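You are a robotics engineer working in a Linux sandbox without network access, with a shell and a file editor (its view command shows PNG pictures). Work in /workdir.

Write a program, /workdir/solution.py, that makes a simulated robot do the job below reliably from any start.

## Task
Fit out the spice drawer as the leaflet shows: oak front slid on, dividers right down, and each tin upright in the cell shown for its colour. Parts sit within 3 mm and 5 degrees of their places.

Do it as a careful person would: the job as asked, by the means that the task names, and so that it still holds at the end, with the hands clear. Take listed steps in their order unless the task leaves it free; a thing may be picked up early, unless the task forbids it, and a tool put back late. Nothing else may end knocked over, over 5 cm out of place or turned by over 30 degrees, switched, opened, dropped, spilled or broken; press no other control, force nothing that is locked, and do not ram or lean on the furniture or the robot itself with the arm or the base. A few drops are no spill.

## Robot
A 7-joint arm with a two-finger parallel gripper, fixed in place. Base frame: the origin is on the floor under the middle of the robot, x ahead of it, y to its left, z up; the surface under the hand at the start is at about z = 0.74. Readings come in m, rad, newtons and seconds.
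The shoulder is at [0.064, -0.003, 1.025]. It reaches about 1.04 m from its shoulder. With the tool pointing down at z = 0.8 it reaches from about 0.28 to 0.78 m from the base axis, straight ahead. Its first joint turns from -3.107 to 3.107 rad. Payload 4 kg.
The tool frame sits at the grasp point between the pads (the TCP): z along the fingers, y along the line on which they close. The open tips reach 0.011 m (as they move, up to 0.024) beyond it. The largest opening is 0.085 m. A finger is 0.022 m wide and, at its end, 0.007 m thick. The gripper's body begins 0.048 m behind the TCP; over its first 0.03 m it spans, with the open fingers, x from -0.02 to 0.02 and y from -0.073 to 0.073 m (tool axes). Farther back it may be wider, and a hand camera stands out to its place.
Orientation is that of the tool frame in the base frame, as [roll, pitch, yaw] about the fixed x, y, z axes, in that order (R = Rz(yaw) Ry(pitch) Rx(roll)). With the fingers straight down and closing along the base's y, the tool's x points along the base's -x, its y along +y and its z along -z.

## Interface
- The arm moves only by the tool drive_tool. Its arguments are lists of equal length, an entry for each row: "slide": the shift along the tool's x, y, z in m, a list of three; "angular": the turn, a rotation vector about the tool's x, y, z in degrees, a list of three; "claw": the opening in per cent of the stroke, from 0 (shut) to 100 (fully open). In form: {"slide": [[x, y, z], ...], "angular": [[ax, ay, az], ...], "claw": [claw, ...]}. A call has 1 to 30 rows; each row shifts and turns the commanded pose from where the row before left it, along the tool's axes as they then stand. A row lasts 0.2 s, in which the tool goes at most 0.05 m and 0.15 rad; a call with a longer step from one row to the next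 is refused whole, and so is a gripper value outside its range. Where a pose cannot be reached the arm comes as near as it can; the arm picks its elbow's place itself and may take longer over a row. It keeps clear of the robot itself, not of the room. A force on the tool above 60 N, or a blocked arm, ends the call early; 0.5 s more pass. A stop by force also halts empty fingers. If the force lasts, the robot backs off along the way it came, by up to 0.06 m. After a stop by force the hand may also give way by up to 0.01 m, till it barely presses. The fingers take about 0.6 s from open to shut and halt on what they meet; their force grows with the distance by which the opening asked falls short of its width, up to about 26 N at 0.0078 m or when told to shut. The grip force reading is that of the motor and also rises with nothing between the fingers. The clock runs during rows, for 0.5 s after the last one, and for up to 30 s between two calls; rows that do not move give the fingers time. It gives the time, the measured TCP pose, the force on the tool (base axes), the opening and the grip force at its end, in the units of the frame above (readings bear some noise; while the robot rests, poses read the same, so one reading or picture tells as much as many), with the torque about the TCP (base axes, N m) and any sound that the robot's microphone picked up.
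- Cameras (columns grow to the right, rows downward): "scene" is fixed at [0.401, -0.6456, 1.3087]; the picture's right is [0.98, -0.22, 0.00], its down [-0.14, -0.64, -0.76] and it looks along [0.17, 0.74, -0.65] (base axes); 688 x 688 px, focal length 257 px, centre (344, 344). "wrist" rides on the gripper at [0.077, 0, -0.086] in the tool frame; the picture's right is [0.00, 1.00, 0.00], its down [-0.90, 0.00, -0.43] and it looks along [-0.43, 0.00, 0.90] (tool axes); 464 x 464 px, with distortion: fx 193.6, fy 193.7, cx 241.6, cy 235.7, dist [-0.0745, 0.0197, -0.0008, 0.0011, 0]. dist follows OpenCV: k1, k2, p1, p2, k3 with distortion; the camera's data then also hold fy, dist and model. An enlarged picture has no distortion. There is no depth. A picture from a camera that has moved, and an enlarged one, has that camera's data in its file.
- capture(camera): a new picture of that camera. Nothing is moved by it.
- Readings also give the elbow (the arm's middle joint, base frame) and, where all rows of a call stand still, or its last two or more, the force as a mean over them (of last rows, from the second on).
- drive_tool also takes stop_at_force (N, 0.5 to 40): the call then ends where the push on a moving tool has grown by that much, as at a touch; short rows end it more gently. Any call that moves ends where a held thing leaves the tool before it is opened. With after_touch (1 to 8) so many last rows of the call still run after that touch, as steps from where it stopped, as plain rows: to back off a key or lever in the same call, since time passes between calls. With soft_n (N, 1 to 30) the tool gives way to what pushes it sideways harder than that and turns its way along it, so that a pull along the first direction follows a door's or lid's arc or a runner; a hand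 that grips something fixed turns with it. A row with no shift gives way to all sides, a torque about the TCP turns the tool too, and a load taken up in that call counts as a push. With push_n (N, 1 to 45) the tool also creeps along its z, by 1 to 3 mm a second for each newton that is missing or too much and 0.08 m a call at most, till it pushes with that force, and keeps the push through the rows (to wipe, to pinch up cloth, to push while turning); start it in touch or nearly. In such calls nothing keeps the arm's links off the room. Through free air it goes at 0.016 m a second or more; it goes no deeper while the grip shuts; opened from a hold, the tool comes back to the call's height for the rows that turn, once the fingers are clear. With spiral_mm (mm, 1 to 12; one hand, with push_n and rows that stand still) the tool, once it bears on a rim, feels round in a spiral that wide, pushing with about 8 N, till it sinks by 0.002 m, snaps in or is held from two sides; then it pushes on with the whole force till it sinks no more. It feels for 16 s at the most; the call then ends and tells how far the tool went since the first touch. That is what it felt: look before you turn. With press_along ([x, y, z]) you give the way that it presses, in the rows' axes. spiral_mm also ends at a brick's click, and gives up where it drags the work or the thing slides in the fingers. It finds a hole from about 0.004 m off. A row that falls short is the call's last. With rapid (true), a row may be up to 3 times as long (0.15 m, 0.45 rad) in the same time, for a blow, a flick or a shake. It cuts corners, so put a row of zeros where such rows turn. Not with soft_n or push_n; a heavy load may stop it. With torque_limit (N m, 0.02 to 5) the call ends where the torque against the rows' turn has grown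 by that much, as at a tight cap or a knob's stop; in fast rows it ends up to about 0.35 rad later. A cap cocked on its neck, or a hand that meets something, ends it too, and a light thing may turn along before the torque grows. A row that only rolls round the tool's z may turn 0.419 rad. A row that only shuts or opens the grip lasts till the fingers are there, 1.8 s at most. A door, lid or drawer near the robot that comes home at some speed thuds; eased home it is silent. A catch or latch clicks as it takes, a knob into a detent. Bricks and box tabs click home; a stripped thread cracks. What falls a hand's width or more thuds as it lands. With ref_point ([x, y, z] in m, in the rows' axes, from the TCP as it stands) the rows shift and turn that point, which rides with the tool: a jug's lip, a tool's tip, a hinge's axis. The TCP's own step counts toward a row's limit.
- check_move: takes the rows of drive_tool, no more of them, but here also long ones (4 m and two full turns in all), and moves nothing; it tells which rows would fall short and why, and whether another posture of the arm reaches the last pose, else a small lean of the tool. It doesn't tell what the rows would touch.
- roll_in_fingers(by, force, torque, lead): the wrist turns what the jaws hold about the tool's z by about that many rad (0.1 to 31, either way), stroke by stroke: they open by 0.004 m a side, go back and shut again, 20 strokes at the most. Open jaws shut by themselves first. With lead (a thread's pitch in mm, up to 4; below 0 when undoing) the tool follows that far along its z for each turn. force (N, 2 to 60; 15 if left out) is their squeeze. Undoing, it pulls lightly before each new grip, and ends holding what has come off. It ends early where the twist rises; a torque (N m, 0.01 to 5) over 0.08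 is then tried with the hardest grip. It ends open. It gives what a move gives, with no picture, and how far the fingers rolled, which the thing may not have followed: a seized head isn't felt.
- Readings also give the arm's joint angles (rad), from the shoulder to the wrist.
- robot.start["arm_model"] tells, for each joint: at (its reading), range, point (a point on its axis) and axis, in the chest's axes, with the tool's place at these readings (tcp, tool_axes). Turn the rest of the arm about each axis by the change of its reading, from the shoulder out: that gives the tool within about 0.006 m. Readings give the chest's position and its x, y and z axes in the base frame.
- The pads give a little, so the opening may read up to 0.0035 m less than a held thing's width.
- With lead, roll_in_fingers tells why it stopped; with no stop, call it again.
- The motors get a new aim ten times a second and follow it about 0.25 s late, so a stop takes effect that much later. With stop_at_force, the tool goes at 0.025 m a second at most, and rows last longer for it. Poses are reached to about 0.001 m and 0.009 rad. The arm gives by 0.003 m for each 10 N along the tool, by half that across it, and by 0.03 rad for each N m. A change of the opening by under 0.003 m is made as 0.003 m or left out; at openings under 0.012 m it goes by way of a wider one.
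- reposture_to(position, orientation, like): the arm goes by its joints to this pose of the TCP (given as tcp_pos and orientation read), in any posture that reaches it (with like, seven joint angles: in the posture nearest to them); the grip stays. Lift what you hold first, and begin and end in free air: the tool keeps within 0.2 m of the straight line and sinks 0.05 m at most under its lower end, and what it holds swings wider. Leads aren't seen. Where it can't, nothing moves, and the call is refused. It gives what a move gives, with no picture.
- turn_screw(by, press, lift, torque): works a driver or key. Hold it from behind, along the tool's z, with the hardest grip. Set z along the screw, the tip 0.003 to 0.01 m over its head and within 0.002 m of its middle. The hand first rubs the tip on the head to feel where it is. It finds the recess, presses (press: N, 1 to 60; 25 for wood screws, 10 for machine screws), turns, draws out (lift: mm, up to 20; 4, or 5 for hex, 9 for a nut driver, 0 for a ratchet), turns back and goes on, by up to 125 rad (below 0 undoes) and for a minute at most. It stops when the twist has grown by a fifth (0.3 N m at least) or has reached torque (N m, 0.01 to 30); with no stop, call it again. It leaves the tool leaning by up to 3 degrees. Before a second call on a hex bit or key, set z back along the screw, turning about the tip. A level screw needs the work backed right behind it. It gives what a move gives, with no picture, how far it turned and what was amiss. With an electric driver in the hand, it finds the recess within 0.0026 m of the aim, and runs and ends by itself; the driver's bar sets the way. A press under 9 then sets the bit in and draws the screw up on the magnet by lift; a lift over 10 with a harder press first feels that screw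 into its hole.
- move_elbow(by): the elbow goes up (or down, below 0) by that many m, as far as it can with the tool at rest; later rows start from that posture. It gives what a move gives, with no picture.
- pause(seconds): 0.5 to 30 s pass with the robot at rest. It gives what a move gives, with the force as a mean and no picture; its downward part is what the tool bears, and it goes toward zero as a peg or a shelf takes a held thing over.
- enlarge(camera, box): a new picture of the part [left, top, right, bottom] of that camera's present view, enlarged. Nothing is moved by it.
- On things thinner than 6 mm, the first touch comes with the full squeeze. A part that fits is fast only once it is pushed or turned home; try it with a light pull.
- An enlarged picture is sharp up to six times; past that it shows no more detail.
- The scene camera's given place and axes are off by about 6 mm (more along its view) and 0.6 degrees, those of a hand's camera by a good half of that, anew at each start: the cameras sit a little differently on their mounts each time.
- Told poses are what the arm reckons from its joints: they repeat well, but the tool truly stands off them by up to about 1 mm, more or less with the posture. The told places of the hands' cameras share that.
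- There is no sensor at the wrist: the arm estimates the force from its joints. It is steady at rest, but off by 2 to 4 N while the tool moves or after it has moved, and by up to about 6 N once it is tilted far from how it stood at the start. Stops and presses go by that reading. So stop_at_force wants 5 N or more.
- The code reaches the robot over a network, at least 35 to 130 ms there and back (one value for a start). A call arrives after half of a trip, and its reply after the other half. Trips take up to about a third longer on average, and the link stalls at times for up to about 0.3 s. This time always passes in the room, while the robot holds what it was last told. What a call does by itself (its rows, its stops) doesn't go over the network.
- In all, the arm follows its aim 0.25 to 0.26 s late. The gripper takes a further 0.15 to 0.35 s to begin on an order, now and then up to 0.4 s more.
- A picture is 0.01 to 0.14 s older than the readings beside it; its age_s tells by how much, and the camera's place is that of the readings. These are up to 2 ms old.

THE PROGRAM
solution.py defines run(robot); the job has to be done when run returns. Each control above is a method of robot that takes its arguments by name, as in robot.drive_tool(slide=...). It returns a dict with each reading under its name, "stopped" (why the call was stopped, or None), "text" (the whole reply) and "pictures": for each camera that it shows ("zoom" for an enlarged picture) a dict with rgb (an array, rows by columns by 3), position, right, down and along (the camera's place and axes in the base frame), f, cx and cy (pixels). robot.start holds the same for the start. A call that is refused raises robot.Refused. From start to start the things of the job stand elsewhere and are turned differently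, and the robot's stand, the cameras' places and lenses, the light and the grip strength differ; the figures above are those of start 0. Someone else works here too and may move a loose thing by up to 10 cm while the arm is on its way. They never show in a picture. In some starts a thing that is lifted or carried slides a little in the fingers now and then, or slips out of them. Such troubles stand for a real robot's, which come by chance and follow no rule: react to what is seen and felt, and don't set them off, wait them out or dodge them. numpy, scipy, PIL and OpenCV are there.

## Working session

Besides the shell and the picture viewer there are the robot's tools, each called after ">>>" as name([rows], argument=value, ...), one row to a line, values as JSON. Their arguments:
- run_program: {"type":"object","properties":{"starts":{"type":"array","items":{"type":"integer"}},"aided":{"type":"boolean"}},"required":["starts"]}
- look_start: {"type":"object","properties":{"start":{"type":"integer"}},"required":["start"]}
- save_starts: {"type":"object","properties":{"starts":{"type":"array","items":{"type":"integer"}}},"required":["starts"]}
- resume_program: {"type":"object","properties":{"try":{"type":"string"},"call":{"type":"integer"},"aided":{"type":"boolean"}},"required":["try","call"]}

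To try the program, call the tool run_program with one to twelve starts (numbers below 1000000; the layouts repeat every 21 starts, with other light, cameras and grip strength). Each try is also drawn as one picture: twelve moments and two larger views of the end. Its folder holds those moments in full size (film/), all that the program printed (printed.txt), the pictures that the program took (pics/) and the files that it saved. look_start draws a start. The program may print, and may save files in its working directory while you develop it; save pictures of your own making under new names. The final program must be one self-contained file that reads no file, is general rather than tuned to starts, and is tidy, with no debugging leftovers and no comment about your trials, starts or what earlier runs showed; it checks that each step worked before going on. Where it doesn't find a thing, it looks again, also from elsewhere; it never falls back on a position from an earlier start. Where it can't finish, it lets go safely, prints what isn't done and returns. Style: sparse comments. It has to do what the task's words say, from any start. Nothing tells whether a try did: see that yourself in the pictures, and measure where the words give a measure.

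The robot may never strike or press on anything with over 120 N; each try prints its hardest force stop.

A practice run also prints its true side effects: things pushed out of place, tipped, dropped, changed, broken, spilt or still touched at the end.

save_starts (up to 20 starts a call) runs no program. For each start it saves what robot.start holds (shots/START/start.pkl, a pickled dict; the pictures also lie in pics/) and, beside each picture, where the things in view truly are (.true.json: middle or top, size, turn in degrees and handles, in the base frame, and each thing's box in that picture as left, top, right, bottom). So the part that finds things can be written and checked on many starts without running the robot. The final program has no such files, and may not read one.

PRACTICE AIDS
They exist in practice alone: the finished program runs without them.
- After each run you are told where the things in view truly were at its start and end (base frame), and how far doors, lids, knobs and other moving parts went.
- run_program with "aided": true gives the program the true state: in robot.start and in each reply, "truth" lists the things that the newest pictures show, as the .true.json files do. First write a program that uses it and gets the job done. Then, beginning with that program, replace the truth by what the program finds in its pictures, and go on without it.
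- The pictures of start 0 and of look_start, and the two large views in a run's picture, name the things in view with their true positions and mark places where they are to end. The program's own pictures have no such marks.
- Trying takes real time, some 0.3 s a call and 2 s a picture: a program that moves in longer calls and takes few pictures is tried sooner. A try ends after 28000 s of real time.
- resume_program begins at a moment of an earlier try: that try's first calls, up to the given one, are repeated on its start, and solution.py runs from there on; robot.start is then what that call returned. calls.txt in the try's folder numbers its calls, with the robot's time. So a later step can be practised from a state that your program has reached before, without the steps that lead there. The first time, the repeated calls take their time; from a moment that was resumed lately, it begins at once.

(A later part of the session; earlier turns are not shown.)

View /workdir/m.png

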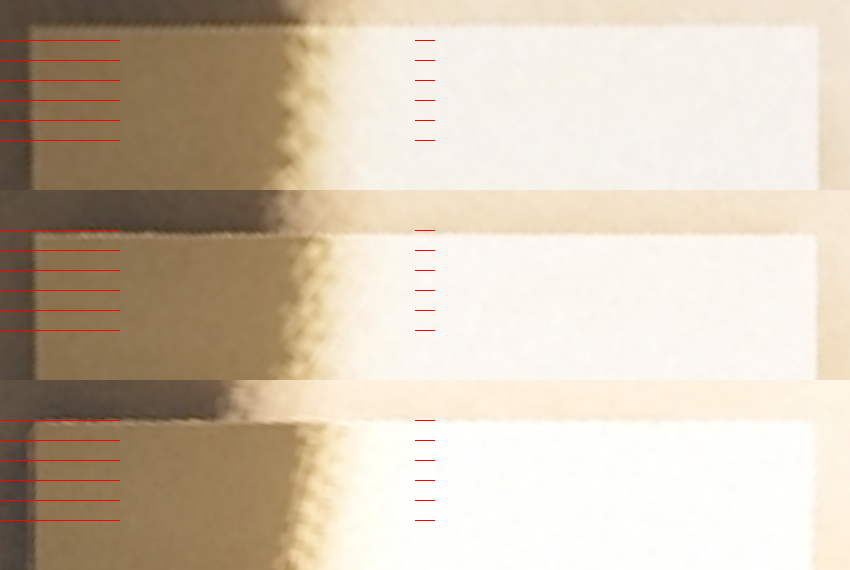

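```bash
cd /workdir; ls; cat build.sh ex.sh; wc -l src/*.py; cat src/a_geom.py src/b_arm.py
```

```text
__pycache__
build.sh
cal3.npy
chk.py
col.pkl
dev
ex.sh
lay.py
lay.txt
m.png
m2.png
m_scene.png
meas.py
meas2.py
mont.py
o1.txt
o2.txt
off.py
par3.pkl
par3b.pkl
pics
res.py
runs
shots
slips.py
solution.py
src
src_bak1
src_bak2
start0
t.py
t1.py
t10.py
t11.py
t2.py
t3.py
t3b.py
t4.py
t5.py
t6.py
t7.py
t8.py
t9.py
tr.py
v.py
vt.py
#!/bin/bash
# build.sh [final]
cd /workdir
if [ "$1" = final ]; then cat src/[a-y]_*.py | grep -v '# DEV$' > solution.py
else cat src/a_geom.py src/dev.py src/[b-y]_*.py > solution.py; fi
python3 -m py_compile solution.py && wc -l solution.py && python3 chk.py
#!/bin/bash
# ex.sh file : dev build plus an experiment's run()
cd /workdir; cat src/a_geom.py src/dev.py src/[b-y]_*.py "$1" > solution.py; python3 -m py_compile solution.py && wc -l solution.py && python3 chk.py
  120 src/a_geom.py
  123 src/b_arm.py
   69 src/c_cam.py
  289 src/d_fit.py
   22 src/dev.py
  369 src/e_parts.py
  408 src/f_job.py
 1400 total
"""Fits out the spice drawer: oak front, long divider, short dividers, then the tins row by row."""
import functools
import itertools
from collections import Counter, namedtuple

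import cv2
import numpy as np
from scipy.fft import fft2, ifft2, next_fast_len
from scipy.optimize import linear_sum_assignment
from scipy.spatial.transform import Rotation

X, Y, Z = np.eye(3)
DEG = np.pi / 180
TABLE = 0.74
AREA = (0.24, 0.92, -0.74, 0.64)

# A part's frame lies in the middle of its top, z up, x along its length.
DRAWER = np.array([0.314, 0.134, 0.058])
FRONT = np.array([0.156, 0.018, 0.092])
LONG = np.array([0.301, 0.006, 0.044])
SHORT = np.array([0.121, 0.006, 0.044])
TIN = np.array([0.048, 0.048, 0.085])
WALL, FLOOR, PITCH, RACK_FLOOR = 0.010, 0.008, 0.060, 0.005
GROOVES = PITCH * np.array([-1.5, -0.5, 0.5, 1.5])


def frame(position=(0, 0, 0), turn=(0, 0, 0)):
    pose = np.eye(4)
    pose[:3, :3] = turn if np.ndim(turn) == 2 else cv2.Rodrigues(np.array(turn, float))[0]
    pose[:3, 3] = position
    return pose


def inv(pose):
    return frame(-pose[:3, :3].T @ pose[:3, 3], pose[:3, :3].T)


def apply(pose, points):
    return np.asarray(points) @ pose[:3, :3].T + pose[:3, 3]


def rotvec(pose):
    return Rotation.from_matrix(pose[:3, :3]).as_rotvec()


def unit(v):
    return v / (np.linalg.norm(v, axis=-1, keepdims=True) + 1e-12)


def wrap(angle, period=2 * np.pi):
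    return (angle + period / 2) % period - period / 2


def heading(pose):
    return np.arctan2(pose[1, 0], pose[0, 0])


def tilt(pose):
    return np.arccos(np.clip(pose[2, 2], -1, 1))


def gap(a, b):
    return np.linalg.norm(a[:2, 3] - b[:2, 3])


def around(pose, radius):
    x, y = pose[:2, 3]
    return x - radius, x + radius, y - radius, y + radius


def raised(pose, height):
    return frame(height * Z) @ pose


def turned_about(pose, pivot, turn):
    return frame(pivot, turn) @ frame(-np.asarray(pivot)) @ pose


def tool_down(position, yaw, lean=0.0):
    """Tool pose with its x (the camera's side) along yaw; a lean swings the fingers that way."""
    return frame(position, yaw * Z) @ frame(turn=np.pi * X) @ frame(turn=lean * Y)


def lattice(xs, ys, zs):
    return np.array(list(itertools.product(xs, ys, zs)), float)


def box_corners(low, high):
    return lattice(*zip(low, high))


def tip_reach(width):
    return 0.057 * np.sqrt(1 - ((width / 2 - 0.006) / 0.057) ** 2) - 0.033


def hand_parts(width):
    """Corner sets of the convex pieces of the hand, in the tool frame; the camera comes last."""
    h, tip = width / 2, tip_reach(width)
    parts = []
    for side in (1, -1):
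        knuckle = box_corners((-0.016, h, tip - 0.058), (0.016, h + 0.026, tip - 0.044))
        pieces = [box_corners((-0.011, h, tip - 0.044), (0.011, h + 0.008, tip)),
                  np.vstack([knuckle, box_corners((-0.02, h, tip - 0.044), (0.02, h + 0.012, tip - 0.038))]),
                  np.vstack([knuckle, box_corners((-0.02, 0.005, -0.09), (0.02, 0.074, -0.062))])]
        parts += [piece * [1, side, 1] for piece in pieces]
    return parts + [box_corners((-0.02, -0.04, -0.09), (0.02, 0.04, -0.046)),
                    box_corners((-0.062, -0.043, -0.2), (0.03, 0.043, -0.078)),
                    box_corners((0.06, -0.024, -0.115), (0.104, 0.024, -0.076))]


@functools.lru_cache(None)
def hand_points(width):
    """Points all over the hand, in the tool frame."""
    points = []
    for part in hand_parts(width):
        for a, b in itertools.combinations(part, 2):
            points.append(np.linspace(a, b, int(np.linalg.norm(b - a) / 0.012) + 2))
    return np.unique(np.round(np.vstack(points) / 0.002), axis=0) * 0.002


class Trouble(Exception):
    """A step did not work out."""


class Slipped(Trouble):
    """The held part has left the fingers."""


class Missing(Trouble):
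    """A part is nowhere to be seen."""


class Arm:
    """Drives the tool along straight paths and keeps track of the pose that it is told to hold."""

    def __init__(self, robot):
        self.robot = robot
        start, model = robot.start, robot.start['arm_model']
        chest = frame(start['chest position'], np.array(start['chest axes']).T)
        joints = apply(chest, model['point'])
        self.shoulder = np.array([*joints[0, :2], joints[1, 2]])
        self.hand = np.linalg.norm(apply(chest, model['tcp']) - joints[5])
        self.upper, self.fore = np.linalg.norm(joints[3] - joints[1]), np.linalg.norm(joints[5] - joints[3])
        self.claw = 100.0
        self.load = np.zeros(3)
        self.note(start, True)

    def note(self, reply, anew=False):
        self.pose = frame(reply['tcp_pos'], Rotation.from_euler('xyz', reply['orientation']).as_matrix())
        self.width, self.joints = reply['width'], reply['joint angles']
        self.force, self.stopped = np.array(reply['ft_force']), reply['stopped']
        self.t = reply['t']; self.elbow = np.array(reply['elbow']); self.torque = np.array(reply['torque']); self.truth = near_truth(reply, self.pose)  # DEV
        if anew:
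            self.aim, self.readings = self.pose.copy(), 0

    def azimuth(self, pose):
        return np.arctan2(*(pose[:2, 3] - self.shoulder[:2])[::-1])

    def to_wrist(self, pose):
        return pose[:3, 3] - self.hand * pose[:3, 2] - self.shoulder

    def spare_reach(self, pose):
        return self.upper + self.fore - 0.008 - np.linalg.norm(self.to_wrist(pose))

    def can_reach(self, pose):
        """Whether the arm gets there with its elbow up and the wrist bent neither too little nor too far."""
        span = self.to_wrist(pose)
        length, along = np.linalg.norm(span), unit(span)
        cosine = np.clip((length ** 2 + self.fore ** 2 - self.upper ** 2) / (2 * length * self.fore), -1, 1)
        forearm = along * cosine - unit(Z - along * along[2]) * np.sqrt(1 - cosine ** 2)
        return self.spare_reach(pose) > 0 and length > 0.3 and 0.35 < np.arccos(forearm @ pose[:3, 2]) < 1.95

    def within_reach(self, pose):
        """Leans the tool about the foot of what it holds, just enough to reach."""
        pivot = apply(pose, self.load)
        axis = unit(np.cross(Z, self.shoulder - pivot))
        for _ in range(40):
            short = -self.spare_reach(pose)
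            if short <= 0:
                break
            pose = turned_about(pose, pivot, axis * min(0.05, 2.5 * short + 1e-4))
        return pose

    def split(self, pose):
        """The tool's lean as a rotation vector, and its yaw counted from the arm's own direction."""
        axis = np.cross(-Z, pose[:3, 2])
        lean = unit(axis) * np.arctan2(np.linalg.norm(axis), -pose[2, 2])
        return lean, wrap(heading(frame(turn=-lean) @ pose) - self.azimuth(pose))

    def path(self, start, end, step):
        """Poses from start to end that never turn the wrist through its dead zone."""
        (lean0, yaw0), (lean1, yaw1) = self.split(start), self.split(end)
        yaw0, yaw1 = yaw0 + self.azimuth(start), yaw1 + self.azimuth(end)
        foot0, foot1 = apply(start, self.load), apply(end, self.load)
        turn = np.hypot(yaw1 - yaw0, np.linalg.norm(lean1 - lean0))
        count = max(1, int(np.ceil(max(np.linalg.norm(foot1 - foot0) / step, turn / 0.13))))
        poses = []
        for s in np.arange(1, count + 1) / count:
            pose = frame(foot0 + s * (foot1 - foot0), lean0 + s * (lean1 - lean0))
            poses.append(self.within_reach(pose @ tool_down((0, 0, 0), yaw0 + s * (yaw1 - yaw0)) @ frame(-self.load)))
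        return poses

    def go(self, *targets, step=0.04, width=None, wait=0, free=True, **options):
        """Moves through the targets; True if nothing stopped it. With free, the tool ends in open air."""
        if width is not None:
            self.claw = float(np.clip(width / 0.085 * 100, 0, 100))
        rows, last = [], self.aim
        for target in targets:
            for pose in self.path(last, target, step):
                move = inv(last) @ pose
                count = int(max(np.linalg.norm(move[:3, 3]) / 0.049, np.linalg.norm(rotvec(move)) / 0.148)) + 1
                for k in range(1, count + 1):
                    rows.append(last @ frame(move[:3, 3] * k / count, rotvec(move) * k / count))
                last = pose
        rows += [last] * wait
        for first in range(0, len(rows), 30):
            poses = [self.aim] + rows[first:first + 30]
            moves = [inv(a) @ b for a, b in zip(poses, poses[1:])]
            self.note(self.robot.drive_tool(slide=[m[:3, 3].tolist() for m in moves],
                                            angular=[(rotvec(m) / DEG).tolist() for m in moves],
                                            claw=[self.claw] * len(moves), **options))
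            self.aim = poses[-1]
            miss = inv(self.aim) @ self.pose
            log('   go', round(self.t, 1), self.aim[:3, 3], 'miss', (self.pose[:3, 3] - self.aim[:3, 3]) * 1e3, rotvec(miss) / DEG, 'F', self.force, 'w', self.width, 'el %.2f' % self.elbow[2], 'q', np.round(self.joints, 1), self.truth, (self.stopped or '')[:110])  # DEV
            if self.stopped or (free and np.linalg.norm(miss[:3, 3]) > 0.006):
                self.aim, self.readings = self.pose.copy(), 0
                return False
            if free and targets:
                # Each move lands a little off at random, so the mean of the readings tells the aim.
                self.readings += 1
                share = 1 / min(self.readings, 8)
                self.aim = self.aim @ frame(miss[:3, 3] * share, rotvec(miss) * share)
        return True

    def unwind(self, pose):
        """Goes to the pose in an elbow-up posture."""
        pose = self.within_reach(pose)
        like = [self.azimuth(pose), 0.5, 0.0, 1.2, 0.0, 1.3, self.split(pose)[1]]
        angles = Rotation.from_matrix(pose[:3, :3]).as_euler('xyz').tolist()
        try:
            self.note(self.robot.reposture_to(position=pose[:3, 3].tolist(), orientation=angles, like=[float(q) for q in like]), True)
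        except self.robot.Refused:
            self.go(pose)
```

```bash
cd /workdir; cat src/c_cam.py src/d_fit.py
```

```text
def camera_pose(picture):
    axes = np.array([picture['right'], picture['down'], picture['along']]).T
    return frame(picture['position'], Rotation.from_matrix(axes).as_matrix())


class Shot:
    """An enlarged wrist picture, with the hand and what it holds masked out."""

    def __init__(self, picture, eye, width):
        self.eye, self.told = eye, camera_pose(picture)
        self.rgb = np.asarray(picture['rgb'], np.float32)
        self.size = np.array(self.rgb.shape[1::-1])
        self.f, self.centre = picture['f'], np.array([picture['cx'], picture['cy']]) - 0.5
        self.smooth = cv2.GaussianBlur(self.rgb, (0, 0), 0.7)
        self.tone = np.log(self.smooth + 60) * 160
        self.tool = self.told @ inv(eye.mount)
        self.free = np.ones(self.rgb.shape[:2], np.uint8)
        for part in hand_parts(width)[:-2]:
            self.hide(apply(self.tool, part))

    @property
    def pose(self):
        return self.told @ self.eye.offset

    def pixels(self, points):
        q = apply(inv(self.pose), points)
        return q[..., :2] / np.maximum(q[..., 2:], 0.004) * self.f + self.centre

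    def hide(self, points):
        hull = cv2.convexHull(np.clip(self.pixels(points), -2e4, 2e4).astype(np.int32))
        cv2.fillConvexPoly(self.free, hull, 0)
        cv2.polylines(self.free, [hull], True, 0, int(self.f / 35) + 2)

    def shows(self, uv):
        inside = ((uv > 3) & (uv < self.size - 4)).all(-1)
        u, v = np.moveaxis(np.clip(uv, 0, self.size - 1).astype(int), -1, 0)
        return inside & (self.free[v, u] > 0)

    def sample(self, image, uv):
        uv = uv.astype(np.float32)
        return cv2.remap(image, uv[..., 0], uv[..., 1], cv2.INTER_LINEAR, borderMode=cv2.BORDER_REPLICATE)


class Eye:
    """The wrist camera; offset is where it truly sits relative to its told place."""

    def __init__(self, robot, arm):
        self.robot, self.arm = robot, arm
        self.lens = robot.start['pictures']['wrist']
        self.mount = inv(arm.pose) @ camera_pose(self.lens)
        self.offset = np.eye(4)

    def look(self, points=None):
        """A picture enlarged to the part of the view that holds these points."""
        lens, size = self.lens, self.lens['rgb'].shape[0]
        low, high = np.zeros(2), np.full(2, size)
        if points is not None:
            q = apply(inv(self.arm.pose @ self.mount), points)
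            xy = q[:, :2] / np.maximum(q[:, 2:], 0.02)
            r2 = np.minimum((xy ** 2).sum(1, keepdims=True), 2.5)
            uv = xy * (1 + lens['dist'][0] * r2 + lens['dist'][1] * r2 ** 2) * lens['f'] + [lens['cx'], lens['cy']]
            low, high = np.clip(uv.min(0) - 8, 0, size), np.clip(uv.max(0) + 8, 0, size)
        side = int(max((high - low).max(), size / 5))
        left, top = np.clip((low + high - side) / 2, 0, size - side).astype(int).tolist()
        reply = self.robot.enlarge(camera='wrist', box=[left, top, left + side, top + side])
        record(reply, self)  # DEV
        return Shot(reply['pictures']['zoom'], self, self.arm.width)


class Shape:
    """Points along a part's edges, each with its direction and the normals of the faces that show it."""

    def __init__(self, size, lines, spacing):
        rows = []
        for a, b, *faces in lines:
            a, b = np.array(a, float), np.array(b, float)
            count = max(2, int(np.linalg.norm(b - a) / spacing))
            for s in (np.arange(count) + 0.75) / (count + 0.5):
                rows.append([a + s * (b - a), unit(b - a), faces[0], faces[-1]])
        rows = np.array(rows)
        self.size, self.points, self.along, self.faces = size, rows[:, 0], rows[:, 1], rows[:, 2:]

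    def corners(self, margin=0.0):
        return box_corners(self.size * [-0.5, -0.5, -1] - margin, self.size * [0.5, 0.5, 0] + margin)

    def hull(self):
        return self.corners()

    def outline(self):
        top = (np.abs(self.points[:, 2]) < 1e-6) & (np.abs(self.along[:, 2]) < 1e-6)
        return self.points[top], self.along[top]

    def seen(self, viewer):
        return (np.einsum('ij,ikj->ik', unit(viewer - self.points), self.faces) > 0.08).any(1)

    def edges(self, viewer):
        seen = self.seen(viewer)
        return self.points[seen], self.along[seen]


class OpenBox(Shape):
    def seen(self, viewer):
        rays = viewer - self.points
        at_rim = self.points[:, :2] - rays[:, :2] * self.points[:, 2:] / rays[:, 2:]
        room = self.size[:2] / 2 - WALL + 1e-4
        inside = (np.abs(self.points[:, :2]) < room).all(1)
        return super().seen(viewer) & (~inside | (np.abs(at_rim) < room).all(1))


class Cylinder(Shape):
    """A tin with rounded rims, of which so much shows below its top."""

    def __init__(self, showing, rounding=0.0006):
        angles = np.arange(40) * 2 * np.pi / 40
        self.out = np.stack([np.cos(angles), np.sin(angles), 0 * angles], 1)
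        self.size, self.showing = TIN, showing
        self.points, self.along = self.out * TIN[0] / 2, np.cross(Z, self.out)
        self.rims = [self.out * (TIN[0] / 2 - rounding) - depth * Z for depth in (rounding, TIN[2] - rounding)]

    def hull(self):
        return np.vstack([self.points, self.points - TIN[2] * Z])

    def edges(self, viewer):
        radius, distance = TIN[0] / 2, np.linalg.norm(viewer[:2])
        facing = self.out @ viewer > radius
        top = facing | (viewer[2] > 0)
        foot = (facing | (viewer[2] < -TIN[2])) & (self.showing >= TIN[2])
        points, along = [self.rims[0][top], self.rims[1][foot]], [self.along[top], self.along[foot]]
        if distance > 1.5 * radius:
            depths = np.arange(0.004, self.showing - 0.003, 0.005)
            for angle in np.arctan2(viewer[1], viewer[0]) + np.array([1, -1]) * np.arccos(radius / distance):
                points.append(radius * np.array([np.cos(angle), np.sin(angle), 0]) - np.outer(depths, Z))
                along.append(np.tile(Z, (len(depths), 1)))
        return np.vstack(points), np.vstack(along)


def mirrored(lines, axes):
    for axis in axes:
        lines = lines + [[np.array(v, float) * (1 - 2 * axis) for v in line] for line in lines]
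    return lines


def drawer_shape():
    """Its x points to the end with the dovetail rails."""
    (a, b), h, g, deep = DRAWER[:2] / 2, DRAWER[2], 0.0034, 0.004
    c, d = a - WALL, b - WALL
    lines = [[(0, b, 0), (a, b, 0), Z], [(a, 0, 0), (a, b, 0), Z], [(c, g, 0), (c, d, 0), Z],
             [(c, g, 0), (c + deep, g, 0), Z], [(c, g, -0.001), (c, g, -0.045), -X],
             [(a, b, 0), (a, b, -h), X, Y], [(0, d, 0), (GROOVES[2] - g, d, 0), Z]]
    for x in GROOVES[2:]:
        lines += [[(x + g, d, 0), (min(x + PITCH - g, c), d, 0), Z], [(x - g, d + deep, 0), (x + g, d + deep, 0), Z]]
        for side in (x - g, x + g):
            lines += [[(side, d, 0), (side, d + deep, 0), Z], [(side, d, -0.001), (side, d, -0.045), -Y]]
    return OpenBox(DRAWER, mirrored(lines, (X, Y)), 0.004)


def rails_shape():
    x, lines = DRAWER[0] / 2 + 0.007, []
    for y in (0.0322, 0.0478):
        lines.append([(x, y, -0.007), (x, y, -DRAWER[2]), X])
    lines += [[(x, 0.033, -DRAWER[2]), (x, 0.047, -DRAWER[2]), X], [(x - 0.001, 0.034, -0.004), (x - 0.001, 0.046, -0.004), Z]]
    return Shape(DRAWER, mirrored(lines, (Y,)), 0.003)


def front_shape():
    """The dovetail grooves are in its +y face, the finger pull in the other."""
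    (a, b), h, pull, back = FRONT[:2] / 2, FRONT[2], 0.05, -0.0025
    lines = [[(0, b, 0), (a, b, 0), Z, Y], [(a, b, 0), (a, -b, 0), Z, X], [(pull, -b, 0), (a, -b, 0), Z, -Y],
             [(pull, -b, 0), (pull, back, 0), Z], [(0, back, 0), (pull, back, 0), Z],
             [(a, b, 0), (a, b, -h), X, Y], [(a, -b, 0), (a, -b, -h), X, -Y],
             [(0, b, -h), (a, b, -h), Y], [(0, -b, -h), (a, -b, -h), -Y], [(a, b, -h), (a, -b, -h), X],
             [(0.034, b, -0.036), (0.046, b, -0.036), Y]]
    lines += [[(x, b, -0.036), (x, b, -h), Y] for x in (0.034, 0.046)]
    return Shape(FRONT, mirrored(lines, (X,)), 0.003)


def divider_shape(size, slots, showing):
    """A board with slots in its top, of which so much shows below that."""
    (a, b), g, mouth, lap = size[:2] / 2, 0.0034, 0.005, size[2] / 2
    ends = [0] + [x + s * mouth for x in slots for s in (-1, 1)] + [a]
    lines = [[(x0, b, 0), (x1, b, 0), Z, Y] for x0, x1 in zip(ends[::2], ends[1::2])]
    lines += [[(x, 0, 0), (x, b, 0), Z] for x in ends[1:]]
    if showing:
        lines += [[(a, b, 0), (a, b, -showing), X, Y]]
        lines += [[(x + s * g, b, -0.004), (x + s * g, b, -lap), Y] for x in slots for s in (-1, 1)]
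    if showing >= size[2]:
        lines += [[(0, b, -size[2]), (a, b, -size[2]), Y, -Z], [(a, 0, -size[2]), (a, b, -size[2]), X]]
        lines += [] if len(slots) else [[(g, b, -lap), (g, b, -size[2]), Y]]
    return Shape(size, mirrored(lines, (X, Y)), 0.003)


def edge_field(image):
    """Per pixel, a bounded edge strength with twice the direction of the edge's normal as its phase."""
    gx, gy = cv2.Sobel(image, -1, 1, 0, scale=1 / 8), cv2.Sobel(image, -1, 0, 1, scale=1 / 8)
    tensor = np.dstack([(gx * gx - gy * gy).sum(2), 2 * (gx * gy).sum(2)])
    power = np.linalg.norm(tensor, axis=2, keepdims=True)
    return tensor / (power + 1e-6) * power / (power + 6 * np.sqrt(power) + 12)


def plane_field(shots, area, height, cell):
    """The shots' mean edge field on a level plane, with the plane's points."""
    xs, ys = np.arange(area[0], area[1], cell), np.arange(area[2], area[3], cell)
    grid = np.dstack([*np.meshgrid(xs, ys), np.full((len(ys), len(xs)), height)])
    total, weights = 0, 0
    for shot in shots:
        uv = shot.pixels(grid)
        rays = shot.pose[:3, 3] - grid
        shows = cv2.erode(shot.shows(uv).astype(np.uint8), np.ones((3, 3), np.uint8))
        weight = (shows * unit(rays)[..., 2] ** 3).astype(np.float32)[..., None]
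        blur = cell * shot.f / rays[0, 0, 2] / 2.5
        tone = cv2.GaussianBlur(shot.tone, (0, 0), blur) if blur > 0.6 else shot.tone
        total, weights = total + edge_field(shot.sample(tone, uv)) * weight, weights + weight
    return cv2.GaussianBlur(total / (weights + 0.25), (0, 0), 0.6), grid


def search(shots, shape, area, height, yaws, count, cell=0.002, apart=0.02):
    """The level poses at which the shape's top outline matches best."""
    points, along = shape.outline()
    group = np.abs(along).argmax(1)
    weights = np.bincount(group)[group] ** -0.6
    half = int(np.linalg.norm(points[:, :2], axis=1).max() / cell) + 2
    pad = half * cell
    field, grid = plane_field(shots, np.add(area, [-pad, pad, -pad, pad]), height, cell)
    spectrum = fft2(field[..., 0] + 1j * field[..., 1], [next_fast_len(n) for n in grid.shape[:2]])
    grid = grid[half:-half, half:-half]
    best, best_yaw = np.full(grid.shape[:2], -1, np.float32), np.zeros(grid.shape[:2])
    for yaw in yaws:
        cols, rows = (apply(frame(turn=yaw * Z), points)[:, :2] / cell + half).T
        phase = -np.exp(2j * (np.arctan2(along[:, 1], along[:, 0]) + yaw)) * weights / weights.sum()
        kernel = np.zeros(spectrum.shape, np.complex64)
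        for dr, dc in itertools.product((0, 1), repeat=2):
            share = np.abs(1 - dr - rows % 1) * np.abs(1 - dc - cols % 1)
            np.add.at(kernel, (rows.astype(int) + dr, cols.astype(int) + dc), phase * share)
        score = ifft2(spectrum * fft2(kernel).conj()).real[:len(best), :best.shape[1]]
        best_yaw[score > best] = yaw
        best = np.maximum(best, score).astype(np.float32)
    poses = []
    for _ in range(count):
        row, col = np.unravel_index(best.argmax(), best.shape)
        if best[row, col] <= 0:
            break
        poses.append(frame(grid[row, col], best_yaw[row, col] * Z))
        cv2.circle(best, (int(col), int(row)), int(apart / cell), -1, -1)
    return poses


def sift(shots, shape, turns, shifts, count, blur=0.0025):
    """Tries each of the poses in turns at each of the shifts; gives the best shift of the best few."""
    scores = np.zeros((len(turns), len(shifts)))
    for shot in shots:
        middle = turns[0][:3, 3] + shifts.mean(0)
        if not shot.shows(shot.pixels(middle + box_corners((-0.04, -0.04, 0), (0.04, 0.04, 0)))).any():
            continue
        field = edge_field(shot.tone) * shot.free[..., None]
        field = cv2.GaussianBlur(field, (0, 0), blur * shot.f / np.linalg.norm(middle - shot.pose[:3, 3]))
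        moves = (shifts @ shot.pose[:3, :3]).astype(np.float32).T[:, :, None]
        for score, pose in zip(scores, turns):
            seen = inv(shot.pose) @ pose
            points, along = shape.edges(inv(seen)[:3, 3])
            stride = len(points) // 48 + 1
            q, along = apply(seen, points[::stride]), along[::stride] @ seen[:3, :3].T
            way = along[:, :2] - q[:, :2] / q[:, 2:] * along[:, 2:]
            phase = -(way @ [1, 1j]) ** 2 / ((way ** 2).sum(1) + 0.1) / len(q)
            x, y, z = moves + q.T.astype(np.float32)[:, None]
            zoom = np.float32(shot.f) / np.maximum(z, 0.004)
            values = cv2.remap(field, x * zoom + np.float32(shot.centre[0]), y * zoom + np.float32(shot.centre[1]), cv2.INTER_LINEAR)
            score += values.reshape(len(shifts), -1) @ np.c_[phase.real, phase.imag].ravel().astype(np.float32)
    return [frame(shifts[scores[k].argmax()]) @ turns[k] for k in np.argsort(-scores.max(1))[:count]]


def project_edges(shot, shape, pose):
    """The edge points that the shot shows: place and direction on the part; pixel, normal and pixels per metre."""
    points, along = shape.edges(apply(inv(pose), shot.pose[:3, 3]))
    uv = shot.pixels(apply(pose, points))
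    step = shot.pixels(apply(pose, points + 1e-4 * along)) - uv
    scale = shot.f / np.maximum(apply(inv(shot.pose) @ pose, points)[:, 2], 0.004)
    keep = shot.shows(uv) & (np.linalg.norm(step, axis=1) > 0.2e-4 * scale)
    return points[keep], along[keep], uv[keep], unit(step[keep])[:, ::-1] * [1, -1], scale[keep]


def nearest_edges(shot, uv, normals, reach):
    """For each point, how far along its normal the picture's edge lies, and how much to trust that."""
    steps = np.arange(-np.ceil(reach) - 1.5, np.ceil(reach) + 1.6, 0.5)
    line = uv[:, None] + steps[:, None] * normals[:, None]
    sideways = normals[:, None, ::-1] * [1, -1]
    strips = np.array([shot.sample(shot.smooth, line + k * sideways) for k in (-2, 0, 2)])
    profile = strips.mean(0)
    slope = np.linalg.norm(profile[:, 2:] - profile[:, :-2], axis=2)
    across = np.linalg.norm(strips[2] - strips[0], axis=2)[:, 2:-2] / 4
    left, middle, right = slope[:, :-2], slope[:, 1:-1], slope[:, 2:]
    strength = np.clip(middle - 2 * across - 1.5, 0, None) * (middle >= left) * (middle >= right)
    trust = strength / (strength + 4)
    k = (np.sqrt(strength) * np.exp(-(steps[2:-2] / reach) ** 2)).argmax(1)
    left, middle, right, trust = (a[np.arange(len(uv)), k] for a in (left, middle, right, trust))
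    return steps[2:-2][k] + np.clip(0.25 * (left - right) / np.minimum(left - 2 * middle + right, -1e-6), -0.5, 0.5), trust


def fit(shots, shape, pose, slack, reaches=(0.004, 0.002, 0.001, 0.001), calibrate=None):
    """Pulls the pose onto the pictures' edges; slack is its leeway along and about its own axes.

    Given the pose as each shot alone shows it (calibrate), the camera's offset is solved for too.
    """
    eye, start = shots[0].eye, pose
    alone, calibrate = calibrate, calibrate is not None
    prior = np.r_[slack, np.array([0.003] * 3 + [0.006] * 3) if calibrate else np.zeros(6)].clip(1e-7) ** -2
    for reach in reaches:
        found = []
        for shot, guess in zip(shots, alone or [pose] * len(shots)):
            points, _, uv, normals, scale = project_edges(shot, shape, guess)
            if len(points) >= 6:
                pixels = np.clip(reach * np.median(scale), 1.5, 30)
                shift, trust = nearest_edges(shot, uv, normals, pixels)
                found.append((shot, points, uv + shift[:, None] * normals, normals, trust, max(pixels / 3, 0.5)))
        widths, alone = (30, 10, 4, 2, 1) if alone else (1, 1, 1), None
        for width in widths:
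            hessian = np.diag(prior)
            moved = inv(start) @ pose
            gradient = prior * np.r_[moved[:3, 3], rotvec(moved), eye.offset[:3, 3], rotvec(eye.offset)] * np.repeat([1, calibrate], 6)
            for shot, points, targets, normals, trust, spread in found:
                seen = inv(shot.pose) @ pose
                q = apply(seen, points)
                miss = ((shot.pixels(apply(pose, points)) - targets) * normals).sum(1)
                pull = np.c_[normals, -(normals * q[:, :2]).sum(1) / q[:, 2]] * shot.f / q[:, 2:]
                own = pull @ seen[:3, :3]
                jacobian = np.c_[own, np.cross(points, own), -pull, -np.cross(q, pull)]
                weight = trust / (1 + (miss / spread / width) ** 2) ** 2 / (3 * spread) ** 2
                hessian += jacobian.T @ (jacobian * weight[:, None])
                gradient += jacobian.T @ (weight * miss)
            change = -np.linalg.solve(hessian, gradient)
            pose = pose @ frame(change[:3], change[3:6])
            if calibrate:
                eye.offset = eye.offset @ frame(change[6:9], change[9:])
    return pose


def support(shots, shape, pose):
    """How well the pictures bear out the shape's edges, 0 to 1; each direction of edge has its say."""
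    total, count = np.zeros(3), np.zeros(3)
    for shot in shots:
        points, along, uv, normals, scale = project_edges(shot, shape, pose)
        if len(points) >= 6:
            near = max(0.8, 0.0005 * np.median(scale))
            shift, trust = nearest_edges(shot, uv, normals, 2 * near)
            group = np.abs(along).argmax(1)
            total += np.bincount(group, trust * np.exp(-0.5 * (shift / near) ** 2), 3)
            count += np.bincount(group, minlength=3)
    say = np.sqrt(count)
    return float(np.exp(say @ np.log(total / (count + 3) + 0.03) / say.sum())) if count.any() else 0.0


def best_fit(shots, shape, poses, slack, **options):
    """The best supported of these poses once fitted, and its support."""
    fits = [fit(shots, shape, pose, slack, **options) for pose in poses]
    return max(((pose, support(shots, shape, pose)) for pose in fits), key=lambda f: f[1], default=(None, 0.0))
```

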